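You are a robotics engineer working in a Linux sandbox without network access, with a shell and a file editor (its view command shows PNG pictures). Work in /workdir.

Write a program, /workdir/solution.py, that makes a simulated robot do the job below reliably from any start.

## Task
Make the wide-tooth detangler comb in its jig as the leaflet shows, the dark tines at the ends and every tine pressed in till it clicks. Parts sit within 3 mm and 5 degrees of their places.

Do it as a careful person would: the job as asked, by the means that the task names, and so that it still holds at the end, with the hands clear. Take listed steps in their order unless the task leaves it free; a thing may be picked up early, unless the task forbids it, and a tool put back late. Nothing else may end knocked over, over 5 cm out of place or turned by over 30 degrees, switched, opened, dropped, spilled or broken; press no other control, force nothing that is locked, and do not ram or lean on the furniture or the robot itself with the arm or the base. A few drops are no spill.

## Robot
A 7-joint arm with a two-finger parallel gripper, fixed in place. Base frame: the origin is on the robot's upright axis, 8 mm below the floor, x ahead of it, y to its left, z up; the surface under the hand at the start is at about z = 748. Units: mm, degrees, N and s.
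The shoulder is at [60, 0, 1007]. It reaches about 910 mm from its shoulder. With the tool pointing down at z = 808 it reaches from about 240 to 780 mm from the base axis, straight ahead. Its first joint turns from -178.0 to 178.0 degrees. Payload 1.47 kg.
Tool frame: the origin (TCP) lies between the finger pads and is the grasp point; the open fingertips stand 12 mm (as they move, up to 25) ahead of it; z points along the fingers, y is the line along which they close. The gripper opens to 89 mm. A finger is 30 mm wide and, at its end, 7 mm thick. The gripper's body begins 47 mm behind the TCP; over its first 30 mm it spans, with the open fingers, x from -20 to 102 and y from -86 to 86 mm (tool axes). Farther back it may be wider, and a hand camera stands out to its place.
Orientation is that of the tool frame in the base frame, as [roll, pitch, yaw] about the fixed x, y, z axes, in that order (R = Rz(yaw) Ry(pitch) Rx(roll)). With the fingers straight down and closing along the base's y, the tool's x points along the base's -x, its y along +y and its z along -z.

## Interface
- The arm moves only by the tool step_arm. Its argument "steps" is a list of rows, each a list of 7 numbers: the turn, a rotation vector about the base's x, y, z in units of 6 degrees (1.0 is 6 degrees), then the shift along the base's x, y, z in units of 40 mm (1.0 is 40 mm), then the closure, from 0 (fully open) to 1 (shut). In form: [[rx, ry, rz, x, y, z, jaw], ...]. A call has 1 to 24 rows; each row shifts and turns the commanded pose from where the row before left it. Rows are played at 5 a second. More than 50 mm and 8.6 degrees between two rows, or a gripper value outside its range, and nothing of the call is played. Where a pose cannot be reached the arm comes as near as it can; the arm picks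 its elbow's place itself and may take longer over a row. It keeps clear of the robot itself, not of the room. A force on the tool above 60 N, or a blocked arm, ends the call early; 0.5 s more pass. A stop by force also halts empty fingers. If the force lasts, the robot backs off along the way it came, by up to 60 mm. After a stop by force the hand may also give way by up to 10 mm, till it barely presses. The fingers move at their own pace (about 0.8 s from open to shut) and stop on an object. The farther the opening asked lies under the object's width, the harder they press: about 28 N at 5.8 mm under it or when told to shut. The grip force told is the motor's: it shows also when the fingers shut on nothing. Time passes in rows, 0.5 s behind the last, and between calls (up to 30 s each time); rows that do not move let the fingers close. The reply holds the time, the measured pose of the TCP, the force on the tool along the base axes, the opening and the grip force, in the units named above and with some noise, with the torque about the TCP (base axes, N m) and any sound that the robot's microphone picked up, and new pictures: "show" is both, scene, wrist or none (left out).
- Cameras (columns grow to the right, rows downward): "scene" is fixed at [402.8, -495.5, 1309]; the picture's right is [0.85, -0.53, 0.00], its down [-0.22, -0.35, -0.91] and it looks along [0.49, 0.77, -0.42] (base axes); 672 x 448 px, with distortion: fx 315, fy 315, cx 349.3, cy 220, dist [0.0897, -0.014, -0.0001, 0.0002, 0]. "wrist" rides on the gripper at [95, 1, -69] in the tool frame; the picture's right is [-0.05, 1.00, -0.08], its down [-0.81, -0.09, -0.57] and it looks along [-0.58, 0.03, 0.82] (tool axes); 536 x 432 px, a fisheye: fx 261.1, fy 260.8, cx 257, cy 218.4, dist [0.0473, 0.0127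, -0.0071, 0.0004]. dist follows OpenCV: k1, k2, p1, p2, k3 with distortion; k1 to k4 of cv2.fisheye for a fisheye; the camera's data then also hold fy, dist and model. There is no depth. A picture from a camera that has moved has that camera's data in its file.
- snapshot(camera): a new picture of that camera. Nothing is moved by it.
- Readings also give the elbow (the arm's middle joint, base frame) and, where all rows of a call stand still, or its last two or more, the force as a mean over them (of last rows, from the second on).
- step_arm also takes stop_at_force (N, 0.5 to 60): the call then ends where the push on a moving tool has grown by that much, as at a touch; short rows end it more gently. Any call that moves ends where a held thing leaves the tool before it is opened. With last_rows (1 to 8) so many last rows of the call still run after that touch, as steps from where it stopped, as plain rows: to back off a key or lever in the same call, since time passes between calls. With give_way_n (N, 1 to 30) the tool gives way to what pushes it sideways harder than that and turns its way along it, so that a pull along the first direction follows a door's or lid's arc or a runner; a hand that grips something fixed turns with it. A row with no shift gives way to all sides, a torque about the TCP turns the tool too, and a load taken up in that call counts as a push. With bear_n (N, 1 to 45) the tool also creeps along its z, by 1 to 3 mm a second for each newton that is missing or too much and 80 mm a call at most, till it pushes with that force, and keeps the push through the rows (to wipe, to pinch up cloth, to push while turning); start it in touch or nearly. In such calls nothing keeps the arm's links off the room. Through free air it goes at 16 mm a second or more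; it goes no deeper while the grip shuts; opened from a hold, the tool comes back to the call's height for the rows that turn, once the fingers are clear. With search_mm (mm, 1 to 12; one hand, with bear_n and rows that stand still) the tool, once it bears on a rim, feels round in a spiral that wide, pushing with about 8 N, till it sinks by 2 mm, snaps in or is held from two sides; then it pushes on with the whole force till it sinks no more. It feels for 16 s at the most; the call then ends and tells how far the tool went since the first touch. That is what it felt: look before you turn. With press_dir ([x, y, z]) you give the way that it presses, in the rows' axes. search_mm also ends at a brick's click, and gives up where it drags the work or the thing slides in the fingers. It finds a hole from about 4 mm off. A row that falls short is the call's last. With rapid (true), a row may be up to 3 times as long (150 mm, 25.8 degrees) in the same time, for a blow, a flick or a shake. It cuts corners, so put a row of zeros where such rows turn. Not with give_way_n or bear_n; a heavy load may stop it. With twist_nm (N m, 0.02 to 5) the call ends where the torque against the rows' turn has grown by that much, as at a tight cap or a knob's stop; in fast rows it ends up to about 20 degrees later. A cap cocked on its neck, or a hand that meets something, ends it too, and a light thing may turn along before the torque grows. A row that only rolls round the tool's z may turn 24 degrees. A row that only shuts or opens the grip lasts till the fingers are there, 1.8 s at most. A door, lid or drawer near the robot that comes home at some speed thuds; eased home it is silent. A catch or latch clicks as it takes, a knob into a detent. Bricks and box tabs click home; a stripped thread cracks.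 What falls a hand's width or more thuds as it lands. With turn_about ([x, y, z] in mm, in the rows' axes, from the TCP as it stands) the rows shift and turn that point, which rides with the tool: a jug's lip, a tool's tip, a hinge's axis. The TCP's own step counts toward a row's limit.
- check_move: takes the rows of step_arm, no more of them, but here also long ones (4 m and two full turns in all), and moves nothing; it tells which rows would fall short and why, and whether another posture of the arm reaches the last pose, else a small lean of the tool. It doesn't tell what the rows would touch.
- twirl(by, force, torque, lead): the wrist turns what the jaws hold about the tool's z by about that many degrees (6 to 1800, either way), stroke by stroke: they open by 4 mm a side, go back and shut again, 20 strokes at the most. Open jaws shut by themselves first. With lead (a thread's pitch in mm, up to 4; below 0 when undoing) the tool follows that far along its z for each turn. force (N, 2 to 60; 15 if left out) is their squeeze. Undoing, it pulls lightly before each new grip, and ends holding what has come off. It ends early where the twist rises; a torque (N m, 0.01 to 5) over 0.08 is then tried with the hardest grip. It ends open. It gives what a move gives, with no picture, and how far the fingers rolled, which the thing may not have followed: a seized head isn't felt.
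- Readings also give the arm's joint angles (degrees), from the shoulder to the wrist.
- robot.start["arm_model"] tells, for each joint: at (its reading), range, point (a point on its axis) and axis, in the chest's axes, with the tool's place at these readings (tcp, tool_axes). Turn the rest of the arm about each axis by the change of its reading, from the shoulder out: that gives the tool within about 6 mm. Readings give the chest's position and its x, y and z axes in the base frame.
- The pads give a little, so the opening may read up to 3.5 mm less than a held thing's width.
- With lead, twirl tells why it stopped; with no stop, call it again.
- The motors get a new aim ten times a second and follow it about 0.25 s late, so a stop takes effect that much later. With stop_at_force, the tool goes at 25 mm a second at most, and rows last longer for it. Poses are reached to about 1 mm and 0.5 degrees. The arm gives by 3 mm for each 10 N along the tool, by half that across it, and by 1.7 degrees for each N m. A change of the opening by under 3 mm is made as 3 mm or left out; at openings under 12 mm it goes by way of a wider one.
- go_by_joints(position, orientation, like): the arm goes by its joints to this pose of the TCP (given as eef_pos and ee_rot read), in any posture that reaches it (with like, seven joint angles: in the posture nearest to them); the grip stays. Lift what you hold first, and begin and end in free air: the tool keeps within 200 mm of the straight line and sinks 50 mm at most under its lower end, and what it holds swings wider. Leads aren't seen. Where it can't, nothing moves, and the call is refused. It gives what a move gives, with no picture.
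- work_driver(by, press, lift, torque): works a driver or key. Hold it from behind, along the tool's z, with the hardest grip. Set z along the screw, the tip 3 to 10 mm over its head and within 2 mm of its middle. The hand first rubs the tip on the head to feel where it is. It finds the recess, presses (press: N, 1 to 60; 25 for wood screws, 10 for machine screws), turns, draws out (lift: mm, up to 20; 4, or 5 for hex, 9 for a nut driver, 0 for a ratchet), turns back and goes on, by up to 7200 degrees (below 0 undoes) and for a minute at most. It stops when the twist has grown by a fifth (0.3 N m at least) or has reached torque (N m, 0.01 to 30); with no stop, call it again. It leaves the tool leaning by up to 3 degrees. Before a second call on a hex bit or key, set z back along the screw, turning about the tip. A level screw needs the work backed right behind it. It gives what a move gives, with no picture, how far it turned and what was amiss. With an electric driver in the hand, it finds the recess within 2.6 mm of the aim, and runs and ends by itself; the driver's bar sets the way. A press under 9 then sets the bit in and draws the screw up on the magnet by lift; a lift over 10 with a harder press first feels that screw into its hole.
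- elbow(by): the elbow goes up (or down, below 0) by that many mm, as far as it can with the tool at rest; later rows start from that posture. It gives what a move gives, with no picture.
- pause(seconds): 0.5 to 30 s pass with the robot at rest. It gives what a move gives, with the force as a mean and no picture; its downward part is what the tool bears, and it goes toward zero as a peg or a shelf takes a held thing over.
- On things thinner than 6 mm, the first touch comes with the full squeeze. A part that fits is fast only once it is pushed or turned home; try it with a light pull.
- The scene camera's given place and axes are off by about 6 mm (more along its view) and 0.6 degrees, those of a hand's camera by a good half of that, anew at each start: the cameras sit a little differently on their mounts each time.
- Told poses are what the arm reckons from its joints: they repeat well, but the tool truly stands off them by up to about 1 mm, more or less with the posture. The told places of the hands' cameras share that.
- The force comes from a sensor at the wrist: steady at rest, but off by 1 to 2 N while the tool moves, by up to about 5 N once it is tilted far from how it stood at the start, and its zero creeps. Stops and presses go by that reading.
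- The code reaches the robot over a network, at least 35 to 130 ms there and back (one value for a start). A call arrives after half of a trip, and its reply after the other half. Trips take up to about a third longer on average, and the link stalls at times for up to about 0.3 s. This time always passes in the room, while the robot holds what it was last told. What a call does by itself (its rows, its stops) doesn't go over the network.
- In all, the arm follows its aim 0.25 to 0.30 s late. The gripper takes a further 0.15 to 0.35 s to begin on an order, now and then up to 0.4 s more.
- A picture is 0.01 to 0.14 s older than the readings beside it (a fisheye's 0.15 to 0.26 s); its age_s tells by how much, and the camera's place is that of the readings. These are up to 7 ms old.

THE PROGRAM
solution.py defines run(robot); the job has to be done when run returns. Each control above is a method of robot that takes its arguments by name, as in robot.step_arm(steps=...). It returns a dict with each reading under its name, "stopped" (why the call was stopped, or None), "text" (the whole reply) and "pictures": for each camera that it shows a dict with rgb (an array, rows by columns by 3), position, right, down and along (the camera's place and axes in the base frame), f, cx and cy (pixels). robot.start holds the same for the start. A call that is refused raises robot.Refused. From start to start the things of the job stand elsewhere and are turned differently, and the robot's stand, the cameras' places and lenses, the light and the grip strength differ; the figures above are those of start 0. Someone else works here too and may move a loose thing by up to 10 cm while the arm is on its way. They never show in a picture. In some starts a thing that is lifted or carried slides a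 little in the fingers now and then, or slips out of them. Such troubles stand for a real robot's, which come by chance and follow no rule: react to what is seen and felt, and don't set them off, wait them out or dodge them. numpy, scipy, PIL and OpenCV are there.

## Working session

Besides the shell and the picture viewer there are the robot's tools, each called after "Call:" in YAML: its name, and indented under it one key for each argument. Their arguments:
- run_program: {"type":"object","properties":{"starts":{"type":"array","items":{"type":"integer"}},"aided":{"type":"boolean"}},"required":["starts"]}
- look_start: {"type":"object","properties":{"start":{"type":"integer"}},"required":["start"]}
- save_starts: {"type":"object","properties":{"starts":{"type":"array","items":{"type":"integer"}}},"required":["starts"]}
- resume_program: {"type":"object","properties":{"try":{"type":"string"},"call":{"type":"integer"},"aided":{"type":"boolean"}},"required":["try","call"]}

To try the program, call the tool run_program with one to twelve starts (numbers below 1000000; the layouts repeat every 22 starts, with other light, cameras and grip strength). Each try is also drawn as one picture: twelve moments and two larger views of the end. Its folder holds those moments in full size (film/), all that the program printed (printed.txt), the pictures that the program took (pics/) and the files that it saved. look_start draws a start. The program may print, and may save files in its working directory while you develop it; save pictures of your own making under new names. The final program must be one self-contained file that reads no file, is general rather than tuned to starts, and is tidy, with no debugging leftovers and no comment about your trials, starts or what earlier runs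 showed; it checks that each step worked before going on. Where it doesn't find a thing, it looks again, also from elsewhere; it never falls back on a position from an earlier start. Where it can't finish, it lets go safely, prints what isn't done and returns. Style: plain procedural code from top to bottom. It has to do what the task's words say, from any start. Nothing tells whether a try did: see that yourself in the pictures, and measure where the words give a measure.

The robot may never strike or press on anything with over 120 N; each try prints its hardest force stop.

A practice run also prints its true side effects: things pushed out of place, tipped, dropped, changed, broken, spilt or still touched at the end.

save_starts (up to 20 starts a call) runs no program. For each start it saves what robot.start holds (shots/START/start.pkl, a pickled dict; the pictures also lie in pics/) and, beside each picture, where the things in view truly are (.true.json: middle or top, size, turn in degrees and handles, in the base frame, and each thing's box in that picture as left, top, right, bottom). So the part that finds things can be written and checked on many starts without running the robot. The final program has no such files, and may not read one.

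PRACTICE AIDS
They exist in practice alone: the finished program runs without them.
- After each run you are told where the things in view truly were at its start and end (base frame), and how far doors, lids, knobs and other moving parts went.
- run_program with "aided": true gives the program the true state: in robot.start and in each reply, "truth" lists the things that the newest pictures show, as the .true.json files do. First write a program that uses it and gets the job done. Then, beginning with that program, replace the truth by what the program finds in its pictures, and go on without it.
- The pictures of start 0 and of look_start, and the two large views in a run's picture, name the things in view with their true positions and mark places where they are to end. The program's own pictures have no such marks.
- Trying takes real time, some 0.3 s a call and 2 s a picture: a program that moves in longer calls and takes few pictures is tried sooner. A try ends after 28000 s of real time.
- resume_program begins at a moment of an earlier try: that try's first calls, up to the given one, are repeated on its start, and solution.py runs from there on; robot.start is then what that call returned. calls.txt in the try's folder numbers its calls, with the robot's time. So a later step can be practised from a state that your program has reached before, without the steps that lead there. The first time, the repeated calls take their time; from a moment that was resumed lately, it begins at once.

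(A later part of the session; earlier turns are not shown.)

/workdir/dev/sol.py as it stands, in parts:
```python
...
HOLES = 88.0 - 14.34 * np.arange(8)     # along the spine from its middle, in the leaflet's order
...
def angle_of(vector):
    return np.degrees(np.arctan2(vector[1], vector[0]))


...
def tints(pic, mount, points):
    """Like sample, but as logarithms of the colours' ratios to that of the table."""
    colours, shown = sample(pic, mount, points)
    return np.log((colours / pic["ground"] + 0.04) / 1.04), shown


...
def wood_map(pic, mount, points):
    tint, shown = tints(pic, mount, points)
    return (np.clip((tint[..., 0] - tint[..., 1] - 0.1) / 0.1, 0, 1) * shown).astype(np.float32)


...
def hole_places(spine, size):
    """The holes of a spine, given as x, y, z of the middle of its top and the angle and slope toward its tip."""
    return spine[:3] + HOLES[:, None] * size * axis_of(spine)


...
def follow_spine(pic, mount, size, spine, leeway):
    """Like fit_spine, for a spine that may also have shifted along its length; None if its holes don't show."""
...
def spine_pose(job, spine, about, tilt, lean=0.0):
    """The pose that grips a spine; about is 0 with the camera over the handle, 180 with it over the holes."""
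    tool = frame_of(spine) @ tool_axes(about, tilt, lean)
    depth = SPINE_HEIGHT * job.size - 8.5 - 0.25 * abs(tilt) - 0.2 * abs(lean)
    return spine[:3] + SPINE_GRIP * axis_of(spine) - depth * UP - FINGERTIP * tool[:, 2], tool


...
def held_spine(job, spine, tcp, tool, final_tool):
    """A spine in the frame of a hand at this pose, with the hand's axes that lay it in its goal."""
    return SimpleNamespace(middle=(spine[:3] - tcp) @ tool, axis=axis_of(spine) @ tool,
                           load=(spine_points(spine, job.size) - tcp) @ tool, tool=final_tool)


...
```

```bash
cd /workdir && for s in 109 114; do echo == $s; sed -n '1,/RESULT spine/p' runs/044_start$s/log.txt | cut -c1-220; done; echo == 108; grep -B6 -A4 "above 60\|force on the tool\|stopped" runs/044_start108/log.txt | cut -c1-220 | tail -40
```

```text
== 109
[1] STRAIGHTEN [-99.9, -45.6, 58.2, 108.9, 37.8, 97.4, 134.2]
[3]    to [-12.0, -19.0, 0.5, 115.9, 0.3, 83.1, 89.7]
[21] survey [-0.78  0.8   0.2   0.11  0.35 -0.05] [626.64 116.66 736.96  83.15   1.05] 46 0.3
[21] racked ['dark', 'light', 'light', 'light', 'light', 'dark', 'light', 'light']
[21] leaflet score 3.56
[24] follow 8.0 8 6.39
[24] spine grip (8.466952976751529, 0, 0.0, 0.0)
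[30] follow 8.0 8 6.31
[30] over spine [ 445.7    60.35  759.34 -134.42    0.01] None
[34] gap 15.9 15.92 [0.05 0.13 0.13] 27.8
[35] follow 7.03 4 6.89
[35] held spine [-12.95  -0.26  -0.83] [0.07 0.62] 0.62 None
[36] carry [-17. 163.  40.] 0
[37] carry [ 21. 150.  40.] 0
[39] carry [21. 50. 40.] 0
[41] follow 6.91 3 7.1
[41] held spine [ 5.29  0.05 -0.3 ] [-0.19 -1.45] -1.34 None
[41] carry [15.  0. 55.] 0
[49] spine down [-1.14 -0.06  9.99] [ 2.5 -0.7  0.6]
[50] spine rubbed [ 0.25 -0.27 10.04] [2.9 0.  2.5]
[52] carry [15. 50. 40.] 0
[54] follow 7.52 3 6.63
[54] held spine [16.25  0.3  -0.31] [-0.12 -0.85] -0.68 None
[54] carry [-1.  0. 56.] 0
[62] spine down [ 0.09 -0.32  9.27] [0.4 0.1 0.8]
[63] spine rubbed [ 0.52 -0.11  9.27] [0.7 0.3 2.7]
[65] carry [-1. 50. 41.] 0
[67] follow 8.0 3 7.0
[67] held spine [ 0.16 -0.16 -0.18] [ 0.19 -0.03] -0.11 None
[67] carry [-1.  0. 56.] 0
[75] spine down [ 0.43 -0.32  8.8 ] [0.2 0.2 1.5]
[76] spine rubbed [-0.06  0.04  8.49] [0.6 0.  2.5]
[78] carry [-1. 50. 41.] 8
[83] MISHAP it didn't sink into the jig [-1. 50. 55.]
[89] follow 8.0 8 6.26
[89] spine grip (23.620818241053513, 0, 0.0, 0.0)
[93] follow 8.0 8 6.23
[93] over spine [576.95 126.77 758.85  82.97   0.04] None
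[97] gap 15.9 15.92 [0.61 0.02 0.03] 28.3
[98] follow 8.0 5 6.2
[98] held spine [-0.71 -0.02 -0.29] [ 0.18 -0.46] -0.36 None
[99] carry [ 9. 50. 39.] 0
[101] follow 8.0 4 6.2
[101] held spine [-0.46 -0.03  0.37] [-0.19 -0.25] -0.2 None
[101] carry [ 9.  0. 54.] 0
[109] spine down [-0.47 -0.64  6.83] [-0.1 -1.  -0.1]
[110] spine rubbed [-0.37 -0.28  2.18] [ 0.3 -1.9  1.8]
[117] follow 8.0 8 7.19
[124] spine off [ 0.19 -0.19  1.21] [-0.   -0.17]
[124] RESULT spine
== 114
[1] STRAIGHTEN [-95.5, -43.6, 58.2, 109.2, 36.1, 96.0, 138.4]
[3]    to [-9.1, -18.9, 0.3, 115.8, 0.0, 83.0, 90.0]
[20] survey [ 2.58  1.96 -0.08  0.09  0.4   0.11] [ 586.04 -310.28  745.52   42.1     1.  ] 43 0.23
[20] racked ['light', 'light', 'dark', 'light', 'light', 'light', 'light', 'dark']
[20] leaflet score 2.73
[30] fallen [278.34  28.1    7.73] [304.09   0.41] None
[30] contrast 1.43 [ 7112. 14227.]
[32] follow 8.0 8 6.41
[32] spine grip (15.898046671716067, 0, 8.0, 0.0)
[37] follow 8.0 8 6.2
[37] over spine [ 773.13 -104.26  765.5   -55.7     0.02] None
[40] MISHAP something was in the fingers' way [277.  23.  47.]
[54] fallen [263.09  87.18   8.12] [305.23  -0.14] None
[54] contrast 1.44 [ 7243. 14302.]
[56] follow 8.0 8 6.36
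[56] spine grip (8.817406138018079, 0, 0.0, 0.0)
[62] follow 8.0 8 6.2
[62] over spine [722.88 -70.52 765.57 -55.03   0.07] None
[66] gap 15.2 15.14 [-0.09  0.01  0.31] 28.2
[67] follow 7.79 5 7.63
[67] held spine [0.52 0.23 0.62] [0.12 0.06] -0.04 None
[68] carry [260. 178.  38.] 0
[69] carry [ -1. 143.  38.] 16
[72] carry [  7. 150.  38.] 0
[74] carry [ 7. 50. 38.] 0
[76] follow 8.0 5 7.89
[76] held spine [-0.61 -0.22  0.48] [ 0.18 -0.07] -0.01 None
[76] carry [ 8. -0. 53.] 0
[84] spine down [-0.19 -0.67  9.67] [-0.2 -0.2 -0.3]
[85] spine rubbed [ 0.06 -0.36  3.33] [-1.3 -0.3  2.5]
[92] follow 8.0 8 7.16
[99] spine off [ 0.86 -0.23  0.8 ] [ 0.02 -0.04]
[99] RESULT spine
== 108
[60] RESULT spine
[60] TAKE dark [632.85 348.67 735.48] cost 10.8 heading -90.0 tilt 0.0
[70] gap 10.4 10.38 [-0.15  0.59  0.04] 28.0
[71] carry [158.  28.  62.] 0
[72] carry [158.  63.  62.] 0
[73] carry [85. 50. 78.] 0
[75] ODD 135.1 ['stopped in row 24: the held thing left the tool; the commanded pose is now the measured one'] [44.1, 29.5, -17.3, 110.5, 3.5, 30.0, 27.8] 0.0
[75] MISHAP the part slipped out of the fingers [111.  53.  78.]
[80] stray? [100.  85.   5.]
[87] taper [2.69 1.66]
[87] fit tine dark [99.17 89.09  5.04] [114.88  -0.36] level 0.32 None
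--
[210]    press [ 0.11 -0.76  3.47] [-0.27 -0.68 13.38] 0.0 
[211]    press [-0.12  0.43  3.17] [-0.29 -0.48 14.68] 0.0 
[212]    press [-0.14  0.07  2.98] [-0.39 -0.49 15.88] 0.0 
[213]    press [-0.05 -0.47  2.9 ] [-0.47 -0.7  17.38] 0.0 
[214]    press [ 0.45 -0.41  2.7 ] [-0.25 -0.88 18.28] 0.0 
[215]    press [0.01 0.3  2.32] [-0.37 -0.69 19.28] 0.0 
[216] ODD 316.8 ['heard: snap', 'stopped in row 1: the force on the tool passed its limit at 60 N (the readings are from after the stop); the commanded pose is now the measured one'] [43.5, 39.7, -28.6, 88.5, 21.7, 55.8,
[216]    press [ 0.09  0.96 -0.47] [0.01 0.45 2.28] 0.0 snap
[217]    eased [-0.24  0.17  0.99] -3.89 4.36
[217] RESULT 0 1 [43.5, 39.8, -28.6, 88.4, 21.7, 55.8, 104.7]
[217] TAKE light [592.77 352.97 735.48] cost 0.0 heading 0.0 tilt 0.0
--
[389] carry [-166.   60.   62.] 0
[390] carry [-166.   60.   62.] 0
[391] carry [13. 50. 77.] 0
[395] holes [-0.36  0.02  0.  ] 0.1 3 None
[395] foot edge 0.15
[395] foot [0.35 2.6 ] None 20.0 [-8.08  0.   42.26]
[397] ODD 524.2 ['stopped in row 1: the held thing left the tool; the commanded pose is now the measured one'] [29.9, 30.1, -16.0, 103.9, 10.6, 47.5, 105.0] 0.0
[397] MISHAP the part slipped out of the fingers [ 3. 26. 84.]
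[402] stray? [45. 34.  5.]
[409] taper [2.12 1.3 ]
[409] fit tine light [46.19 33.77  4.34] [ 0.16 -0.36] level 0.36 None
```

```bash
cd /workdir && grep -v '# dev$' src/70_spine.py; cat dev/mont.py
```

```text
# ---------------------------------------------------------------- the spine

def spine_in(job, pic):
    """The spine as this picture shows it with its holes up, or None."""
    for middle, angle in guess_spines(pic, job.mount, job.fixture):
        top = on_level(pic, job.mount, middle, job.fixture[2] + SPINE_HEIGHT * job.size)
        spine = match_holes(pic, job.mount, job.size, top, angle)
        if spine is not None:
            spine = follow_spine(pic, job.mount, job.size, spine, np.array([5, 5, 3, 5, 0.2]))
        if spine is not None and spine[2] > top[2] - 6:
            return spine
    return None


def find_spine(job, pics):
    """Looks closely wherever the pictures hint at the spine, then round about; also tells if its holes are up."""
    tried, lookouts = [], ((0, 120), (-250, 120), (250, 120), (0, 280), (0, -60))
    wider = (look_clear(job, at(job.fixture, along, front, 0), job.fixture[3], -12, 400) for along, front in lookouts)
    for pic in chain(pics, wider):
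        for middle, angle in guess_spines(pic, job.mount, job.fixture):
            visits = sum(np.linalg.norm(middle - earlier) < 50 for earlier in tried)
            if visits > 2 or jig_coordinates(job, middle)[1] < -170:
                continue
            tried.append(middle)
            heading = azimuth_of(middle) + 20 + (angle - azimuth_of(middle) - 20 + 60 * visits) % 180
            spine = spine_in(job, look_clear(job, middle, heading, -8, 270))
            if spine is not None:
                return spine, True
            spine = fit_fallen_spine(job, [stray_warmth(job, view) for view in look_round(job, middle)], middle, angle)
            if spine is not None:
                upright = spine_in(job, look_clear(job, spine[:3], heading, -16, 230))
                return (spine, False) if upright is None else (upright, True)
    raise Trouble("the spine wasn't found")


def held_spine(job, spine, tcp, tool, final_tool):
    """A spine in the frame of a hand at this pose, with the hand's axes that lay it in its goal."""
    return SimpleNamespace(middle=(spine[:3] - tcp) @ tool, axis=axis_of(spine) @ tool,
                           load=(spine_points(spine, job.size) - tcp) @ tool, tool=final_tool)


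def take_spine(job, spine, holes_up, goal):
    """Grips the spine in a way that also suits the goal; returns how it is held."""
    about, tilt, lean = spine_grip(job, spine, goal)
    tcp, tool = spine_pose(job, spine, about, tilt, lean)
    clear_hand(job, 50)
    travel(job, within_reach(tcp + 70 * UP, tool), tool)
    if holes_up:
        raised = max(0.0, spine[2] - job.fixture[2] - SPINE_HEIGHT * job.size - 2)
        spine = follow_spine(look(job), job.mount, job.size, spine, np.array([2, 2, 0.3, 2, 0.06]) + raised / 4)
        if spine is None:
            raise Mishap("it has moved")
    set_gap(job, 32 if holes_up else 38)
    tcp, tool = spine_pose(job, spine, about, tilt, lean)
    tcp = tcp + UP * next((lift for lift in range(6) if room_for_hand(job, tcp + lift * UP, tool, 38) > 1), 6)
    move(job, tcp + 25 * UP, tool, pace=15)
    if not move(job, tcp, tool, pace=5, stop_at_force=6) and job.tcp[2] > tcp[2] + 4:
        raise Mishap("something was in the fingers' way")
    grip_part(job, SPINE_WIDTH * job.size, (SPINE_WIDTH if holes_up else SPINE_HEIGHT + 3) * job.size)
    tcp, tool = spine_pose(job, goal, about, tilt)
    return held_spine(job, goal, tcp, tool, tool)


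def measure_held_spine(job, held):
    """How the spine is truly held, by its holes; puts it down again if it sits badly."""
    pic, axis = look(job), job.tool @ held.axis
    expected = np.array([*(job.tcp + job.tool @ held.middle), angle_of(axis), np.degrees(np.arcsin(axis[2]))])
    spine = follow_spine(pic, job.mount, job.size, expected, np.array([2, 2, 1, 0.5, 0.7]))
    if spine is None or np.linalg.norm(spine[:3] - expected[:3]) > 20:
        put_down(job)
        raise Mishap("it sat badly in the fingers")
    skew = np.cross(held.tool @ (axis_of(spine) @ job.tool), axis_of(job.seat))
    return held_spine(job, spine, job.tcp, job.tool, turn(np.degrees(skew)) @ held.tool)


def bring_spine(job, held):
    """Carries the held spine to the side of the jig; a big turn is made over the free table in front of it."""
    along, front, _ = jig_coordinates(job, job.tcp)
    swing = wrap(heading_of(job.tool) - heading_of(held.tool))
    unturned = turn(UP * swing) @ held.tool
    stops = [(along, max(front, 185), unturned)] if abs(along) > 170 else []
    if stops or abs(swing) > 20:
        stops += [(0, 150, unturned), (0, 150, held.tool)]
    stops.append((0, 50 if stops or front > -20 else -50, held.tool))
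    move(job, job.tcp + 5 * UP, pace=2.5)
    for along, front, tool in stops:
        place = at(job.fixture, along, front, SPINE_HEIGHT * job.size + 6)
        carry(job, within_reach(place - tool @ held.middle, tool), tool, held.load)


def seat_spine(job, held):
    """Lowers the held spine between the rails and the end stops, rubbing it round till it sinks there, and lets go."""
    for radius in (2.2, 2.8, 3.4):
        bring_spine(job, held)
        held = measure_held_spine(job, held)
        carry(job, job.seat[:3] + 14 * UP - held.tool @ held.middle, held.tool, held.load)
        lower_onto(job, held.middle, job.seat[:3] + 11 * UP, held.tool)
        move(job, job.tcp - 20 * UP, pace=1.5, stop_at_force=4)
        if (job.tcp + job.tool @ held.middle)[2] > job.seat[2] + 2.4:
            circles = [radius * min(1, k / 3, (23 - k) / 3) * unit(36 * k) for k in range(24)]
            play(job, [(np.zeros(3), shift) for shift in np.diff(circles, axis=0)], bear_n=4)
        if (job.tcp + job.tool @ held.middle)[2] < job.seat[2] + 4.2:
            set_gap(job, 32)
            return
        move(job, job.tcp + 8 * UP, pace=2.5)
    bring_spine(job, held)
    put_down(job)
    raise Mishap("it didn't sink into the jig")


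def roll_spine(job, spine):
    """Gives a spine whose holes aren't up a quarter turn about its length, on the free table and always the same way.

    The hand can lean only half that far, so it lets go while moving on, and the spine tips over.
    """
    azimuth = azimuth_of(at(job.fixture, 0, 130, 0))
    way = unit(azimuth + 100)
    for front in range(110, 190, 10):
        goal = np.array([*at(job.fixture, -20, front, SPINE_HEIGHT * job.size), azimuth + 190, 0.0])
        points = spine_points(goal, job.size)
        if room(job, np.vstack([points, points + 110 * way]), table=False) > 15:
            break
    if abs(wrap(spine[3] - goal[3])) > 90:
        spine = end_for_end(spine)
    held = take_spine(job, spine, False, goal)
    move(job, job.tcp + 8 * UP, pace=2.5)
    carry(job, goal[:3] + 10 * UP - held.tool @ held.middle, held.tool, held.load)
    edge = held.middle + (way * job.holding / 2 - UP * SPINE_HEIGHT * job.size) @ held.tool
    tool, place = turn(45 * unit(goal[3])) @ held.tool, np.array([*goal[:2], job.fixture[2]])
    move(job, place + 10 * UP - tool @ edge, tool, pace=5)
    press(job, edge, place, 4.0, lambda _: TOUCH)
    job.jaw, job.holding = 1 - (job.holding + 4) / FULL_GAP, 0.0
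    play(job, [(np.zeros(3), 19 * way)] * 5)


def is_seated(job, spine):
    """Whether the spine, seen from several sides, lies level in its place in the jig."""
    if np.linalg.norm(spine[:3] - job.seat[:3]) > 9:
        return False
    pics = look_round(job, hole_places(spine, job.size).mean(0))
    off = fit_spine(pics, job.mount, job.size, spine, np.array([3, 3, 3, 2, 2]), within=4.0)[0] - job.seat
    return np.all(abs(off[:3] @ frame_of(job.seat)) < SEAT_LEEWAY) and np.all(abs(wrap(off[3:])) < 1.1)


def place_spine(job, pics):
    """Gets the spine into the jig, going by a new look after each step until it is seen to sit there."""
    for _ in range(16):
        spine, holes_up = find_spine(job, pics)
        apart = abs((job.standing - spine[:3]) @ frame_of(spine))[:, :2] > [130, 45]
        job.standing = job.standing[apart.any(1)]
        if holes_up and is_seated(job, spine):
            job.spine = job.seat
            job.blocks = np.vstack([job.blocks, SPINE_BLOCKS * job.size])
            return
        try:
            if holes_up:
                seat_spine(job, measure_held_spine(job, take_spine(job, spine, True, job.seat)))
            else:
                roll_spine(job, spine)
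        except Mishap as mishap:
            print("spine:", mishap)
        clear_hand(job)
        pics = [look(job)]
    raise Trouble("the spine wouldn't go into the jig")


"""Montage of program pictures: mont.py out run:call[:along,front,h,half] ..."""
import sys,pickle,cv2,numpy as np
sys.path.insert(0,'/workdir/dev'); from sol import *
tiles=[]
for a in sys.argv[2:]:
    w=a.split(':'); import glob
    n=int(w[1])
    while not glob.glob('runs/%s/p%03d.pkl'%(w[0],n)): n-=1
    p,j=pickle.load(open('runs/%s/p%03d.pkl'%(w[0],n),'rb')); im=p['rgb'][...,::-1]
    if len(w)>2:
        *q,h=map(float,w[2].split(',')); c=project(p,j['mount'],at(j['fixture'],*q))
        im=cv2.getRectSubPix(np.ascontiguousarray(im),(int(2*h*1.24),int(2*h)),tuple(map(float,c)))
    im=cv2.resize(im,(536,432),interpolation=cv2.INTER_CUBIC); cv2.putText(im,'%s:%d'%(w[0][4:],n),(5,20),0,0.6,(0,0,255),2); tiles.append(im)
while len(tiles)%3 and len(tiles)>3: tiles.append(tiles[0]*0)
cv2.imwrite(sys.argv[1],np.vstack([np.hstack(tiles[i:i+3]) for i in range(0,len(tiles),3)]))
```

```bash
cd /workdir && python3 dev/mont.py dev/m_109.png 044_start109:35 044_start109:41 044_start109:54 044_start109:67 044_start109:98 044_start109:101; grep -n "def follow_spine" -A32 src/24_parts.py; grep -n "def match_holes" -A32 src/24_parts.py; grep -n "def fit_spine" -A36 src/24_parts.py; sed -n '76,90p' runs/044_start109/joints.txt
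```

```text
114:def follow_spine(pic, mount, size, spine, leeway):
115-    """Like fit_spine, for a spine that may also have shifted along its length; None if its holes don't show."""
116-    shifts, pitch = np.arange(-90.0, 91.0), (HOLES[0] - HOLES[1]) * size
117-    for within in (6.0, 4.0, 2.5):
118-        axis = axis_of(spine)
119-        holes = hole_places(spine, size) + shifts[:, None, None] * axis
120-        red = [tints(pic, mount, holes + way * axis)[0][..., 0] for way in (-pitch / 2, -1.3, 1.3, pitch / 2)]
121-        counts = np.clip((np.minimum(red[0], red[3]) - np.maximum(red[1], red[2])) / 0.45, 0, 1).sum(1)
122-        tip, beyond = (wood_map(pic, mount, holes + way * pitch * axis)[:, 0] for way in (0.4, 1.4))
123-        best = np.argmax(counts + 0.8 * (tip - beyond) - abs(shifts) / 40)
124-        spine, seen = fit_spine([pic], mount, size, spine + [*(shifts[best] * axis), 0, 0], leeway, within=within)
125-    note("follow", counts[best], seen, np.sort((counts + 0.8 * (tip - beyond))[abs(shifts - shifts[best]) > 8])[-1] - 0.8 * (tip - beyond)[best])  # dev
126-    return spine if counts[best] > 4.5 and seen >= 2 else None
127-
128-
78:def match_holes(pic, mount, size, middle, angle):
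79-    """The spine whose eight holes the picture shows near a guess of its top; None if they don't all show."""
80-    spots = all_discs(pic, mount, middle, 150, HOLE_RADIUS * size, False)
81-    spots = spots[abs((spots - middle) @ unit(angle + 90)) < 25]
82-    best, best_error = None, 1.6
83-    for first in spots:
84-        for last in spots:
85-            ratio = np.linalg.norm(first - last) / ((HOLES[0] - HOLES[-1]) * size)
86-            if not 0.88 < ratio < 1.3:
87-                continue
88-            error = np.linalg.norm(np.linspace(first, last, 8)[:, None] - spots, axis=-1).min(1).max()
89-            handle = last + (last - first) * np.linspace(0.25, 0.6, 10)[None, :, None]
90-            if error < best_error and wood_map(pic, mount, handle).mean() > 0.6:
91-                origin = camera_pose(pic, mount)[0]
92-                direction = angle_of(first - last)
93-                centre = origin + (first - origin) / ratio - HOLES[0] * size * unit(direction)
94-                best, best_error = np.array([*centre, direction, 0.0]), error
95-    return best
96-
97-
98-def fit_spine(pics, mount, size, spine, leeway, holes=range(8), within=2.5):
99-    """Refines a spine from its open holes, each value within about its leeway; also how many holes were seen."""
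100-    sights = []
101-    for pic in pics:
102-        for k in holes:
103-            spot = measure_disc(pic, mount, hole_places(spine, size)[k], HOLE_RADIUS * size, False, within)
104-            if spot is not None:
105-                sights.append((pic, k, project(pic, mount, spot)))
106-
107-    def misfit(change):
108-        places = hole_places(spine + change * leeway, size)
109-        return np.concatenate([0.2 * change, *[project(pic, mount, places[k]) - pixel for pic, k, pixel in sights]])
110-
98:def fit_spine(pics, mount, size, spine, leeway, holes=range(8), within=2.5):
99-    """Refines a spine from its open holes, each value within about its leeway; also how many holes were seen."""
100-    sights = []
101-    for pic in pics:
102-        for k in holes:
103-            spot = measure_disc(pic, mount, hole_places(spine, size)[k], HOLE_RADIUS * size, False, within)
104-            if spot is not None:
105-                sights.append((pic, k, project(pic, mount, spot)))
106-
107-    def misfit(change):
108-        places = hole_places(spine + change * leeway, size)
109-        return np.concatenate([0.2 * change, *[project(pic, mount, places[k]) - pixel for pic, k, pixel in sights]])
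110-
111-    return spine + least_squares(misfit, np.zeros(5), loss="soft_l1", f_scale=0.5).x * leeway, len(sights)
112-
113-
114-def follow_spine(pic, mount, size, spine, leeway):
115-    """Like fit_spine, for a spine that may also have shifted along its length; None if its holes don't show."""
116-    shifts, pitch = np.arange(-90.0, 91.0), (HOLES[0] - HOLES[1]) * size
117-    for within in (6.0, 4.0, 2.5):
118-        axis = axis_of(spine)
119-        holes = hole_places(spine, size) + shifts[:, None, None] * axis
120-        red = [tints(pic, mount, holes + way * axis)[0][..., 0] for way in (-pitch / 2, -1.3, 1.3, pitch / 2)]
121-        counts = np.clip((np.minimum(red[0], red[3]) - np.maximum(red[1], red[2])) / 0.45, 0, 1).sum(1)
122-        tip, beyond = (wood_map(pic, mount, holes + way * pitch * axis)[:, 0] for way in (0.4, 1.4))
123-        best = np.argmax(counts + 0.8 * (tip - beyond) - abs(shifts) / 40)
124-        spine, seen = fit_spine([pic], mount, size, spine + [*(shifts[best] * axis), 0, 0], leeway, within=within)
125-    note("follow", counts[best], seen, np.sort((counts + 0.8 * (tip - beyond))[abs(shifts - shifts[best]) > 8])[-1] - 0.8 * (tip - beyond)[best])  # dev
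126-    return spine if counts[best] > 4.5 and seen >= 2 else None
127-
128-
75 124.5 [38.2, 38.1, -31.7, 100.9, 28.7, 48.5, 89.3] [626.7 115.8 787.7] 83 2 15.9 [0.2 0.2 1.5]
76 129.8 [38.4, 38.1, -31.8, 101.0, 28.0, 48.4, 89.9] [626.3 115.5 787.4] 83 2 15.9 [0.6 0.  2.5]
77 131.3 [38.7, 37.5, -32.2, 100.8, 27.5, 49.2, 90.3] [626.4 115.9 794.4] 83 2 15.9 [ 0.6 -0.1 -0.2]
78 132.6 [38.9, 36.9, -32.5, 100.8, 27.1, 49.7, 90.6] [626.2 115.9 799.6] 83 2 15.9 [ 0.3  0.3 -0.6]
79 133.9 [43.7, 30.7, -33.1, 113.4, 26.6, 42.8, 91.3] [577.2 121.7 786.1] 83 2 15.9 [0.6 0.3 0.1]
80 134.7 [43.6, 31.4, -32.6, 113.9, 27.2, 41.5, 91.0] [576.2 121.3 778.8] 83 2 15.9 [-0.7  0.4  2.1]
81 136.2 [43.3, 31.7, -32.2, 113.9, 27.5, 41.1, 90.8] [576.4 121.7 776. ] 83 2 15.9 [0.2 0.6 1.1]
82 137.7 [43.3, 31.6, -32.2, 113.9, 27.5, 41.1, 90.8] [576.4 121.7 776.1] 83 2 23.6 [0.31 0.18 0.29]
83 139.2 [44.1, 29.8, -33.3, 113.8, 26.0, 42.8, 91.8] [576.6 121.4 791.5] 83 2 23.6 [0.2 0.2 0.2]
84 140.9 [47.7, 19.6, -38.3, 110.6, 16.7, 54.2, 98.0] [576.2 120.7 886.4] 83 2 23.6 [0.3 0.4 0. ]
85 143.0 [47.6, 19.7, -38.3, 110.5, 16.8, 54.3, 98.0] [576.3 120.5 886. ] 83 2 88.8 [ 0.37  0.27 -0.08]
86 144.1 [47.6, 19.7, -38.3, 110.5, 16.8, 54.3, 98.0] [576.3 120.6 886. ] 83 2 88.8 [ 0.41  0.27 -0.08]
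87 145.6 [48.5, 15.6, -39.4, 106.7, 13.0, 61.1, 100.7] [576.1 121.1 936.8] 83 2 88.8 [0.4 0.  0. ]
88 146.7 [52.3, 20.9, -39.2, 100.4, 6.1, 65.9, 108.3] [578.7 143.9 935.3] 84 8 88.8 [ 0.6 -0.3  0.1]
89 147.7 [52.3, 20.9, -39.2, 100.5, 6.2, 65.9, 108.2] [578.6 144.  934.9] 84 8 88.8 [ 0.28 -0.14  0.18]
```

View /workdir/dev/m_109.png

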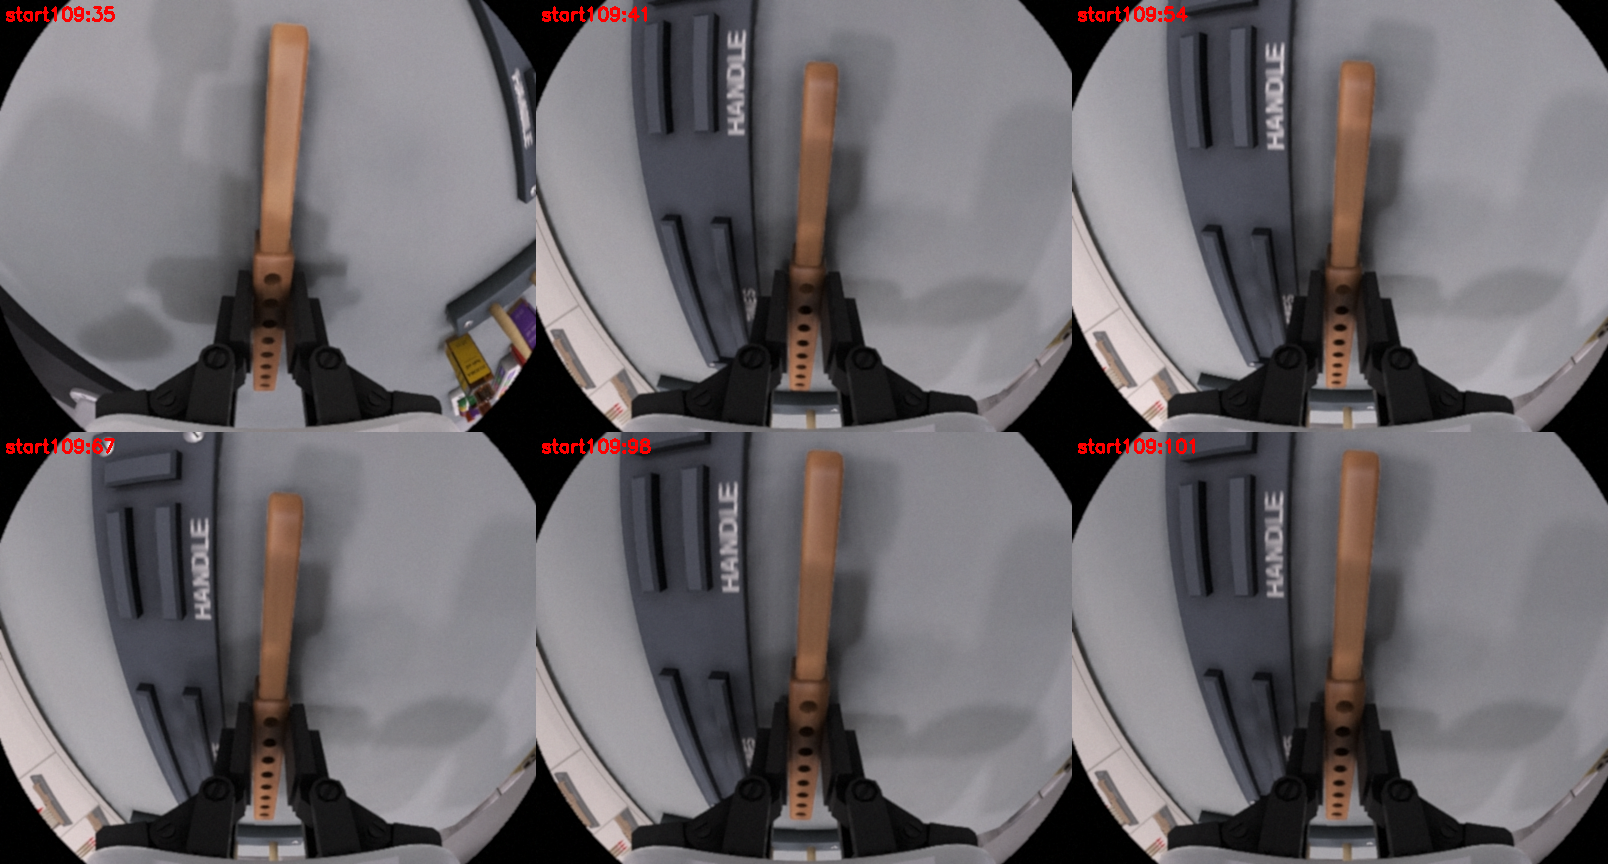

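```bash
cd /workdir && cat > dev/t_alias.py <<'E'
import sys,pickle,numpy as np
sys.path.insert(0,'dev'); import sol; from sol import *
sol.note=lambda *a: print(*a)
for n in (35,98,101):
    pic,j=pickle.load(open('runs/044_start109/p%03d.pkl'%n,'rb')); job=SimpleNamespace(**j)
    tcp,tool=spine_pose(job,job.seat,0,0.0); held=held_spine(job,job.seat,tcp,tool,tool)
    axis=job.tool@held.axis
    spine=np.array([*(job.tcp + job.tool @ held.middle), angle_of(axis), np.degrees(np.arcsin(axis[2]))])
    mount,size=job.mount,job.size
    shifts, pitch = np.arange(-90.0, 91.0), (HOLES[0] - HOLES[1]) * size
    holes = hole_places(spine, size) + shifts[:, None, None] * axis
    red = [tints(pic, mount, holes + way * axis)[0][..., 0] for way in (-pitch / 2, -1.3, 1.3, pitch / 2)]
    c = np.clip((np.minimum(red[0], red[3]) - np.maximum(red[1], red[2])) / 0.45, 0, 1)
    tip, beyond = (wood_map(pic, mount, holes + way * pitch * axis)[:, 0] for way in (0.4, 1.4))
    for s in list(range(-18,-11))+list(range(-3,5)): print(s,c[90+s],c[90+s].sum().round(2),tip[90+s],beyond[90+s])
    print(n,(follow_spine(pic,mount,size,spine,np.array([2,2,1,.5,.7]))-spine))
E
python3 dev/t_alias.py; grep -n "def wood_map" -B14 -A12 src/2*.py
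```

```text
-18 [0.   0.   0.   0.   0.   0.   0.   0.09] 0.09 1.0 1.0
-17 [0.  0.  0.  0.  0.  0.  0.  0.1] 0.1 1.0 1.0
-16 [0.   0.   0.06 0.15 0.37 0.   0.   0.11] 0.68 1.0 1.0
-15 [0.43 0.54 0.8  1.   1.   0.75 1.   0.09] 5.61 1.0 0.0
-14 [0.99 1.   1.   1.   1.   0.9  0.71 0.04] 6.64 1.0 0.0
-13 [1.   1.   1.   1.   1.   0.76 0.26 0.  ] 6.02 1.0 0.0
-12 [1.   1.   1.   1.   1.   0.55 0.   0.  ] 5.55 1.0 0.0
-3 [0. 0. 0. 0. 0. 0. 0. 0.] 0.0 1.0 0.0
-2 [0. 0. 0. 0. 0. 0. 0. 0.] 0.0 1.0 0.0
-1 [0.   0.   0.   0.05 0.11 0.36 0.   0.  ] 0.52 1.0 0.0
0 [0.12 0.42 0.51 0.79 1.   1.   0.73 1.  ] 5.58 0.0 0.0
1 [0.5  0.99 1.   1.   1.   1.   0.9  0.72] 7.1 0.0 0.0
2 [0.84 1.   1.   1.   1.   1.   0.76 0.27] 6.88 0.0 0.0
3 [0.59 1.   1.   1.   1.   1.   0.56 0.  ] 6.15 0.0 0.0
4 [0.26 0.84 0.74 0.75 0.39 0.   0.13 0.  ] 3.1 0.0 0.0
follow 7.030852805366102 4 6.887729224275372
35 [ 8.86  9.44 -0.83  0.07  0.62]
-18 [1.   1.   1.   1.   1.   0.45 0.61 0.  ] 6.06 1.0 1.0
-17 [1. 1. 1. 1. 1. 1. 1. 0.] 7.0 1.0 1.0
-16 [1. 1. 1. 1. 1. 1. 1. 0.] 7.0 1.0 0.0
-15 [0.45 0.61 1.   1.   1.   1.   1.   0.  ] 6.06 1.0 0.0
-14 [0.   0.   0.26 0.1  0.1  1.   0.39 0.  ] 1.85 1.0 0.0
-13 [0.   0.   0.   0.   0.   0.12 0.   0.  ] 0.12 1.0 0.0
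-12 [0. 0. 0. 0. 0. 0. 0. 0.] 0.0 1.0 0.0
-3 [1.   1.   1.   1.   1.   1.   0.46 0.59] 7.04 1.0 0.0
-2 [1. 1. 1. 1. 1. 1. 1. 1.] 8.0 1.0 0.0
-1 [0.68 1.   1.   1.   1.   1.   1.   1.  ] 7.68 0.0 0.0
0 [0.33 0.49 0.65 1.   1.   1.   1.   1.  ] 6.48 0.0 0.0
1 [0.   0.   0.   0.26 0.1  0.13 1.   0.41] 1.9 0.0 0.0
2 [0.   0.   0.   0.   0.   0.   0.13 0.  ] 0.13 0.0 0.0
3 [0. 0. 0. 0. 0. 0. 0. 0.] 0.0 0.0 0.0
4 [0. 0. 0. 0. 0. 0. 0. 0.] 0.0 0.0 0.0
follow 8.0 5 6.199999988079071
98 [-0.07 -0.71 -0.29  0.18 -0.46]
-18 [1.   1.   1.   1.   1.   0.78 0.73 0.05] 6.57 1.0 1.0
-17 [1. 1. 1. 1. 1. 1. 1. 0.] 7.0 1.0 1.0
-16 [1. 1. 1. 1. 1. 1. 1. 0.] 7.0 1.0 0.0
-15 [0.5  0.67 1.   1.   1.   1.   0.86 0.  ] 6.04 1.0 0.0
-14 [0.   0.   0.38 0.11 0.   1.   0.37 0.  ] 1.85 1.0 0.0
-13 [0.   0.   0.   0.   0.   0.07 0.   0.  ] 0.07 1.0 0.0
-12 [0. 0. 0. 0. 0. 0. 0. 0.] 0.0 1.0 0.0
-3 [1.   1.   1.   1.   1.   1.   0.78 0.71] 7.49 1.0 0.0
-2 [1. 1. 1. 1. 1. 1. 1. 1.] 8.0 1.0 0.0
-1 [0.73 1.   1.   1.   1.   1.   1.   1.  ] 7.73 0.0 0.0
0 [0.4  0.53 0.68 1.   1.   1.   1.   0.87] 6.48 0.0 0.0
1 [0.   0.   0.   0.42 0.14 0.   1.   0.38] 1.94 0.0 0.0
2 [0.  0.  0.  0.  0.  0.  0.1 0. ] 0.1 0.0 0.0
3 [0. 0. 0. 0. 0. 0. 0. 0.] 0.0 0.0 0.0
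4 [0. 0. 0. 0. 0. 0. 0. 0.] 0.0 0.0 0.0
follow 8.0 5 6.199999988079071
101 [-0.08 -1.09  0.    0.03 -0.51]
src/24_parts.py-39-    seen = sum(shown.astype(float) for _, shown in views)
src/24_parts.py-40-    cream = sum(np.interp(tint[..., 0] - tint[..., 2], [-0.03, 0.1, 0.16, 0.24], [-0.03, 0.1, 0.1, -0.05]) * shown
src/24_parts.py-41-                for tint, shown in views) / (seen + 0.5)
src/24_parts.py-42-    plausible = (abs((grid - fixture[:3]) @ unit(fixture[3] + 90) + 145) < 60) & (seen > 0)
src/24_parts.py-43-    near = level_grid(np.zeros(3), LEAFLET_WIDTH / 2, step)
src/24_parts.py-44-    angles, scores = np.arange(-20.0, 20.1, 0.5), []
src/24_parts.py-45-    for angle in angles:
src/24_parts.py-46-        front = near @ unit(angle + 90)
src/24_parts.py-47-        kernel = -front * np.exp(-front**2 / 32) * (abs(near @ unit(angle)) < LEAFLET_WIDTH / 2)
src/24_parts.py-48-        scores.append(cv2.filter2D(cream, -1, kernel / abs(kernel).sum()) * plausible)
src/24_parts.py-49-    note("leaflet score", np.max(scores) * 100)  # dev
src/24_parts.py-50-    return best_places(scores, grid, angles + fixture[3], 1, 0)[0][1:]
src/24_parts.py-51-
src/24_parts.py-52-
src/24_parts.py:53:def wood_map(pic, mount, points):
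src/24_parts.py-54-    tint, shown = tints(pic, mount, points)
src/24_parts.py-55-    return (np.clip((tint[..., 0] - tint[..., 1] - 0.1) / 0.1, 0, 1) * shown).astype(np.float32)
src/24_parts.py-56-
src/24_parts.py-57-
src/24_parts.py-58-def guess_spines(pic, mount, fixture):
src/24_parts.py-59-    """Places (middle, angle) of wooden bars as long as the spine."""
src/24_parts.py-60-    step, size = 3.0, fixture[4]
src/24_parts.py-61-    grid = level_grid(at(fixture, 0, 80, 14 * size), 570, step)
src/24_parts.py-62-    wood = cv2.GaussianBlur(wood_map(pic, mount, grid), (0, 0), 0.7)
src/24_parts.py-63-    angles = np.arange(0.0, 180.0, 4.0)
src/24_parts.py-64-    scores = [cv2.filter2D(wood, -1, bar_kernel(SPINE_LENGTH * size, 16, 27, angle, step)) for angle in angles]
src/24_parts.py-65-    return [(middle, angle) for score, middle, angle in best_places(scores, grid, angles, 2, 120) if score > 0.35]
```

```bash
cd /workdir && grep -v '# dev$' src/10_camera.py; grep -n "follow_spine" src/*.py; ls dev/*.py | tr '\n' ' '
```

```text
# ---------------------------------------------------------------- geometry and cameras

def unit(angle):
    """Level unit vector at an angle in degrees."""
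    return np.array([np.cos(np.radians(angle)), np.sin(np.radians(angle)), 0.0])


def angle_of(vector):
    return np.degrees(np.arctan2(vector[1], vector[0]))


def axis_of(pose):
    """Unit vector along a part given as (x, y, z, angle, slope)."""
    return unit(pose[3]) * np.cos(np.radians(pose[4])) + UP * np.sin(np.radians(pose[4]))


def frame_of(pose):
    return turn(UP * pose[3]) @ turn([0, -pose[4], 0])


def end_for_end(pose):
    return pose * [1, 1, 1, 1, -1] + [0, 0, 0, 180, 0]


def wrap(angle):
    return (angle + 180.0) % 360.0 - 180.0


def turn(rotvec):
    return Rotation.from_rotvec(rotvec, degrees=True).as_matrix()


def rotvec_of(matrix):
    return Rotation.from_matrix(matrix).as_rotvec(degrees=True)


def camera_pose(pic, mount):
    """Place and axes of a picture's camera; mount is the hand camera's mounting error."""
    axes = np.array([pic["right"], pic["down"], pic["along"]]).T
    if not pic["on_hand"]:
        return np.array(pic["position"]), axes
    return pic["position"] + axes @ mount[:3], axes @ turn(mount[3:])


def to_pixels(pic, local):
    """Pixels of points given in the camera's axes, and their angles off its axis."""
    k = pic["dist"]
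    across = np.hypot(local[..., 0], local[..., 1]) + 1e-9
    angle = np.arctan2(across, local[..., 2])
    if pic["model"] == "fisheye":
        t = np.minimum(angle, 1.6)
        radius = t * (1 + k[0] * t**2 + k[1] * t**4 + k[2] * t**6 + k[3] * t**8)
    else:
        t = np.tan(np.minimum(angle, 1.1))
        radius = t * (1 + k[0] * t**2 + k[1] * t**4 + k[4] * t**6)
    column = pic["cx"] + pic["f"] * radius * local[..., 0] / across
    row = pic["cy"] + pic["fy"] * radius * local[..., 1] / across
    return np.stack([column, row], -1), np.degrees(angle)


def project(pic, mount, points):
    origin, axes = camera_pose(pic, mount)
    return to_pixels(pic, (points - origin) @ axes)[0]


def box_points(x_range, y_range, z_range, spacing=6.0):
    ticks = [np.linspace(a, b, int(abs(b - a) / spacing) + 2) for a, b in (x_range, y_range, z_range)]
    return np.stack(np.meshgrid(*ticks), -1).reshape(-1, 3)


def fingertip(gap):
    """How far ahead of the TCP the fingers end; they swing on an arc as they open."""
    return FINGERTIP - 56.6 + np.sqrt(57**2 - (max(gap, 30) / 2 - 8.5)**2)


def clear_pixels(pic, mount):
    """Mask of the pixels that show the room rather than the gripper or the lens's rim."""
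    mask = np.ones(pic["rgb"].shape[:2], np.uint8)
    if pic["on_hand"]:
        half, tip = pic["gap"] / 2, fingertip(pic["gap"])
        parts = [box_points((-30, 38), (-54, 54), (-80, -53))]
        for side in (-1, 1):
            pad = box_points((-15, 15), (half, half + 8), (tip - 36, tip))
            knuckle = box_points((-17, 17), (half + 1, half + 19), (tip - 52, tip - 28))
            link = box_points((-17, 17), (14, half + 44), (-70, tip - 66))
            parts += [part * [1, side, 1] for part in (np.vstack([pad, knuckle]), np.vstack([knuckle, link]))]
        for part in parts:
            outline = project(pic, mount, pic["tcp"] + part @ pic["tool"].T)
            cv2.fillConvexPoly(mask, cv2.convexHull(outline.round().astype(np.int32)), 0)
    return mask


def sample(pic, mount, points):
    """Colours at a 2-D array of points, and which of those points the picture shows."""
    origin, axes = camera_pose(pic, mount)
    pixels, angle = to_pixels(pic, (points - origin) @ axes)
    pixels = pixels.astype(np.float32)
    colours = cv2.remap(pic["rgb"].astype(np.float32), pixels, None, cv2.INTER_CUBIC)
    shown = cv2.remap(pic["clear"], pixels, None, cv2.INTER_NEAREST) > 0
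    return np.clip(colours, 0, 255), shown & (angle < VIEW_LIMIT)


def tints(pic, mount, points):
    """Like sample, but as logarithms of the colours' ratios to that of the table."""
    colours, shown = sample(pic, mount, points)
    return np.log((colours / pic["ground"] + 0.04) / 1.04), shown


def level_grid(centre, half, step, angle=0.0):
    """Square grid of points on a level plane; its columns run along the angle."""
    ticks = np.arange(-round(half / step), round(half / step) + 1) * step
    return centre + ticks[None, :, None] * unit(angle) + ticks[:, None, None] * unit(angle + 90)


def picture_of(reply, camera, mount):
    pic = dict(reply["pictures"][camera], on_hand=camera == "wrist", gap=reply["finger_gap"])
    pic["tcp"], pic["tool"] = pose_of(reply)
    pic["clear"] = clear_pixels(pic, mount)
    rows, columns = pic["clear"].shape
    pic["ground"] = np.median(pic["rgb"][rows // 10:rows // 2, columns // 5:-columns // 5], axis=(0, 1))
    return pic


def pose_of(reply):
    return np.array(reply["eef_pos"], float), Rotation.from_euler("xyz", reply["ee_rot"], degrees=True).as_matrix()


src/24_parts.py:114:def follow_spine(pic, mount, size, spine, leeway):
src/70_spine.py:9:            spine = follow_spine(pic, job.mount, job.size, spine, np.array([5, 5, 3, 5, 0.2]))
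src/70_spine.py:50:        spine = follow_spine(look(job), job.mount, job.size, spine, np.array([2, 2, 0.3, 2, 0.06]) + raised / 4)
src/70_spine.py:69:    spine = follow_spine(pic, job.mount, job.size, expected, np.array([2, 2, 1, 0.5, 0.7]))
dev/base.py dev/cam.py dev/e1.py dev/e2.py dev/e3.py dev/e4.py dev/e5.py dev/ed.py dev/exp.py dev/flat.py dev/keep_011.py dev/mis.py dev/mont.py dev/prs.py dev/seg.py dev/sol.py dev/strays.py dev/t1.py dev/t2.py dev/t_alias.py dev/t_cov.py dev/t_fall.py dev/t_far.py dev/t_fit.py dev/t_foot.py dev/t_foot2.py dev/t_guess.py dev/t_hs.py dev/t_loose.py dev/t_parts.py dev/t_prof.py dev/t_st.py dev/t_taper.py dev/v1.py dev/v2.py dev/v3.py dev/v4.py dev/v5.py dev/v6.py dev/view.py dev/x_chaos.py dev/x_drop.py dev/x_elb.py dev/x_far.py dev/x_first.py dev/x_ins.py dev/x_next.py dev/x_rel.py dev/x_roll.py dev/x_seat.py dev/x_spine.py dev/x_tmp.py dev/x_top.py dev/x_tq.py 
```

```bash
cd /workdir && cat dev/t_hs.py; grep -h "held spine" runs/0[2-4]*/log.txt | awk '{print}' | wc -l; grep "held spine" runs/0[2-4]*/log.txt | python3 -c "
import sys,re
for l in sys.stdin:
    v=re.findall(r'-?\d+\.\d*',l.split('held spine')[1])
    if abs(float(v[0]))>4 or abs(float(v[4]))>1.3: print(l.strip()[:200])
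"; grep -c "" /dev/null; grep "didn't sink" runs/0[2-4]*/printed.txt
```

```text
import sys,re,glob,pickle,os
os.chdir('/tmp'); exec(open('/workdir/dev/sol.py').read()); os.chdir('/workdir')
N=[]
def note(*a): N.append(a)
rng=np.random.default_rng(0)
for f in sorted(glob.glob('runs/0*/log.txt')):
    L=open(f).read()
    for m in re.finditer(r'\[(\d+)\] (held spine|over spine|spine off)',L):
        fn=os.path.dirname(f)+'/p%03d.pkl'%int(m.group(1))
        if not os.path.exists(fn) or m.group(2)!=sys.argv[1]: continue
        pic,j=pickle.load(open(fn,'rb')); job=SimpleNamespace(**j)
        t=[t for t in pic['truth'] or [] if 'spine' in t['name']]
        if not t: continue
        t=t[0]; true=np.array([*(t['centre']+9.2*job.size*UP),t['yaw']+180,0]); out=[]
        for sh in ((0,) if sys.argv[1]=='spine off' else (0,7,-14,30)):
            g=true+[*(sh*axis_of(true)+rng.normal(0,.7,3)),0,0]
            N.clear()
            sp=spine_in(job,pic) if sys.argv[1]=='spine off' else follow_spine(pic,job.mount,job.size,g,np.array([2,2,1,.5,.7]) if 'held' in sys.argv[1] else np.array([2,2,.3,2,.06]))
            out.append('None %s'%(N[-1:],) if sp is None else '%5.1f %4.1f %4.1f (%.1f %d %.1f)'%(((sp-true)[:3]@axis_of(true)),sp[2]-true[2],sp[4],*N[-1][1:]))
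        bad=any('None' in o or abs(float(o.split()[0]))>2 or float(o.split('(')[1].split()[0])<float(o.split()[-1][:-1])+0.75 for o in out)
        if bad: print(f[5:16],m.group(1),t['tilt'],' | '.join(out))
        else: print('.',end='')
151
runs/025_start7/log.txt:[35] held spine [ 4.28  0.21 -4.02] [ 0.04 -0.53] 6 7 ('true', array([-13.45,  -1.08,  -1.88]), 4, -86.0)
runs/026_start20/log.txt:[36] held spine [ 3.42  0.24 -2.29] [ 0.23 -1.4 ] -1.37 ('true', array([ 2.18, -0.48, -3.45]), 0, -96.0)
runs/029_start25/log.txt:[39] held spine [-13.78   0.24  -4.19] [-0.2   0.38] 0.42 ('true', array([14.63, -0.19,  0.19]), 1, -175.0)
runs/029_start25/log.txt:[53] held spine [-0.04 -0.18 -1.32] [-0.02  2.36] 2.48 ('true', array([15.18, -0.77,  0.96]), 3, -174.0)
runs/029_start25/log.txt:[68] held spine [13.99 -0.03  0.67] [0.06 1.87] 1.85 ('true', array([ 1.28, -0.16, -0.87]), 3, -174.0)
runs/029_start26/log.txt:[41] held spine [-1.62  0.31 -1.25] [-0.3  -1.85] -1.68 ('true', array([ 1.56,  0.28, -1.54]), 0, -138.0)
runs/036_start34/log.txt:[57] held spine [ 1.   -0.3  -0.75] [ 0.28 -2.43] -2.42 None
runs/044_start109/log.txt:[35] held spine [-12.95  -0.26  -0.83] [0.07 0.62] 0.62 None
runs/044_start109/log.txt:[41] held spine [ 5.29  0.05 -0.3 ] [-0.19 -1.45] -1.34 None
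runs/044_start109/log.txt:[54] held spine [16.25  0.3  -0.31] [-0.12 -0.85] -0.68 None
0
runs/026_start20/printed.txt:spine: it didn't sink into the jig
runs/036_start32/printed.txt:spine: it didn't sink into the jig
runs/036_start33/printed.txt:spine: it didn't sink into the jig
runs/044_start109/printed.txt:spine: it didn't sink into the jig
```

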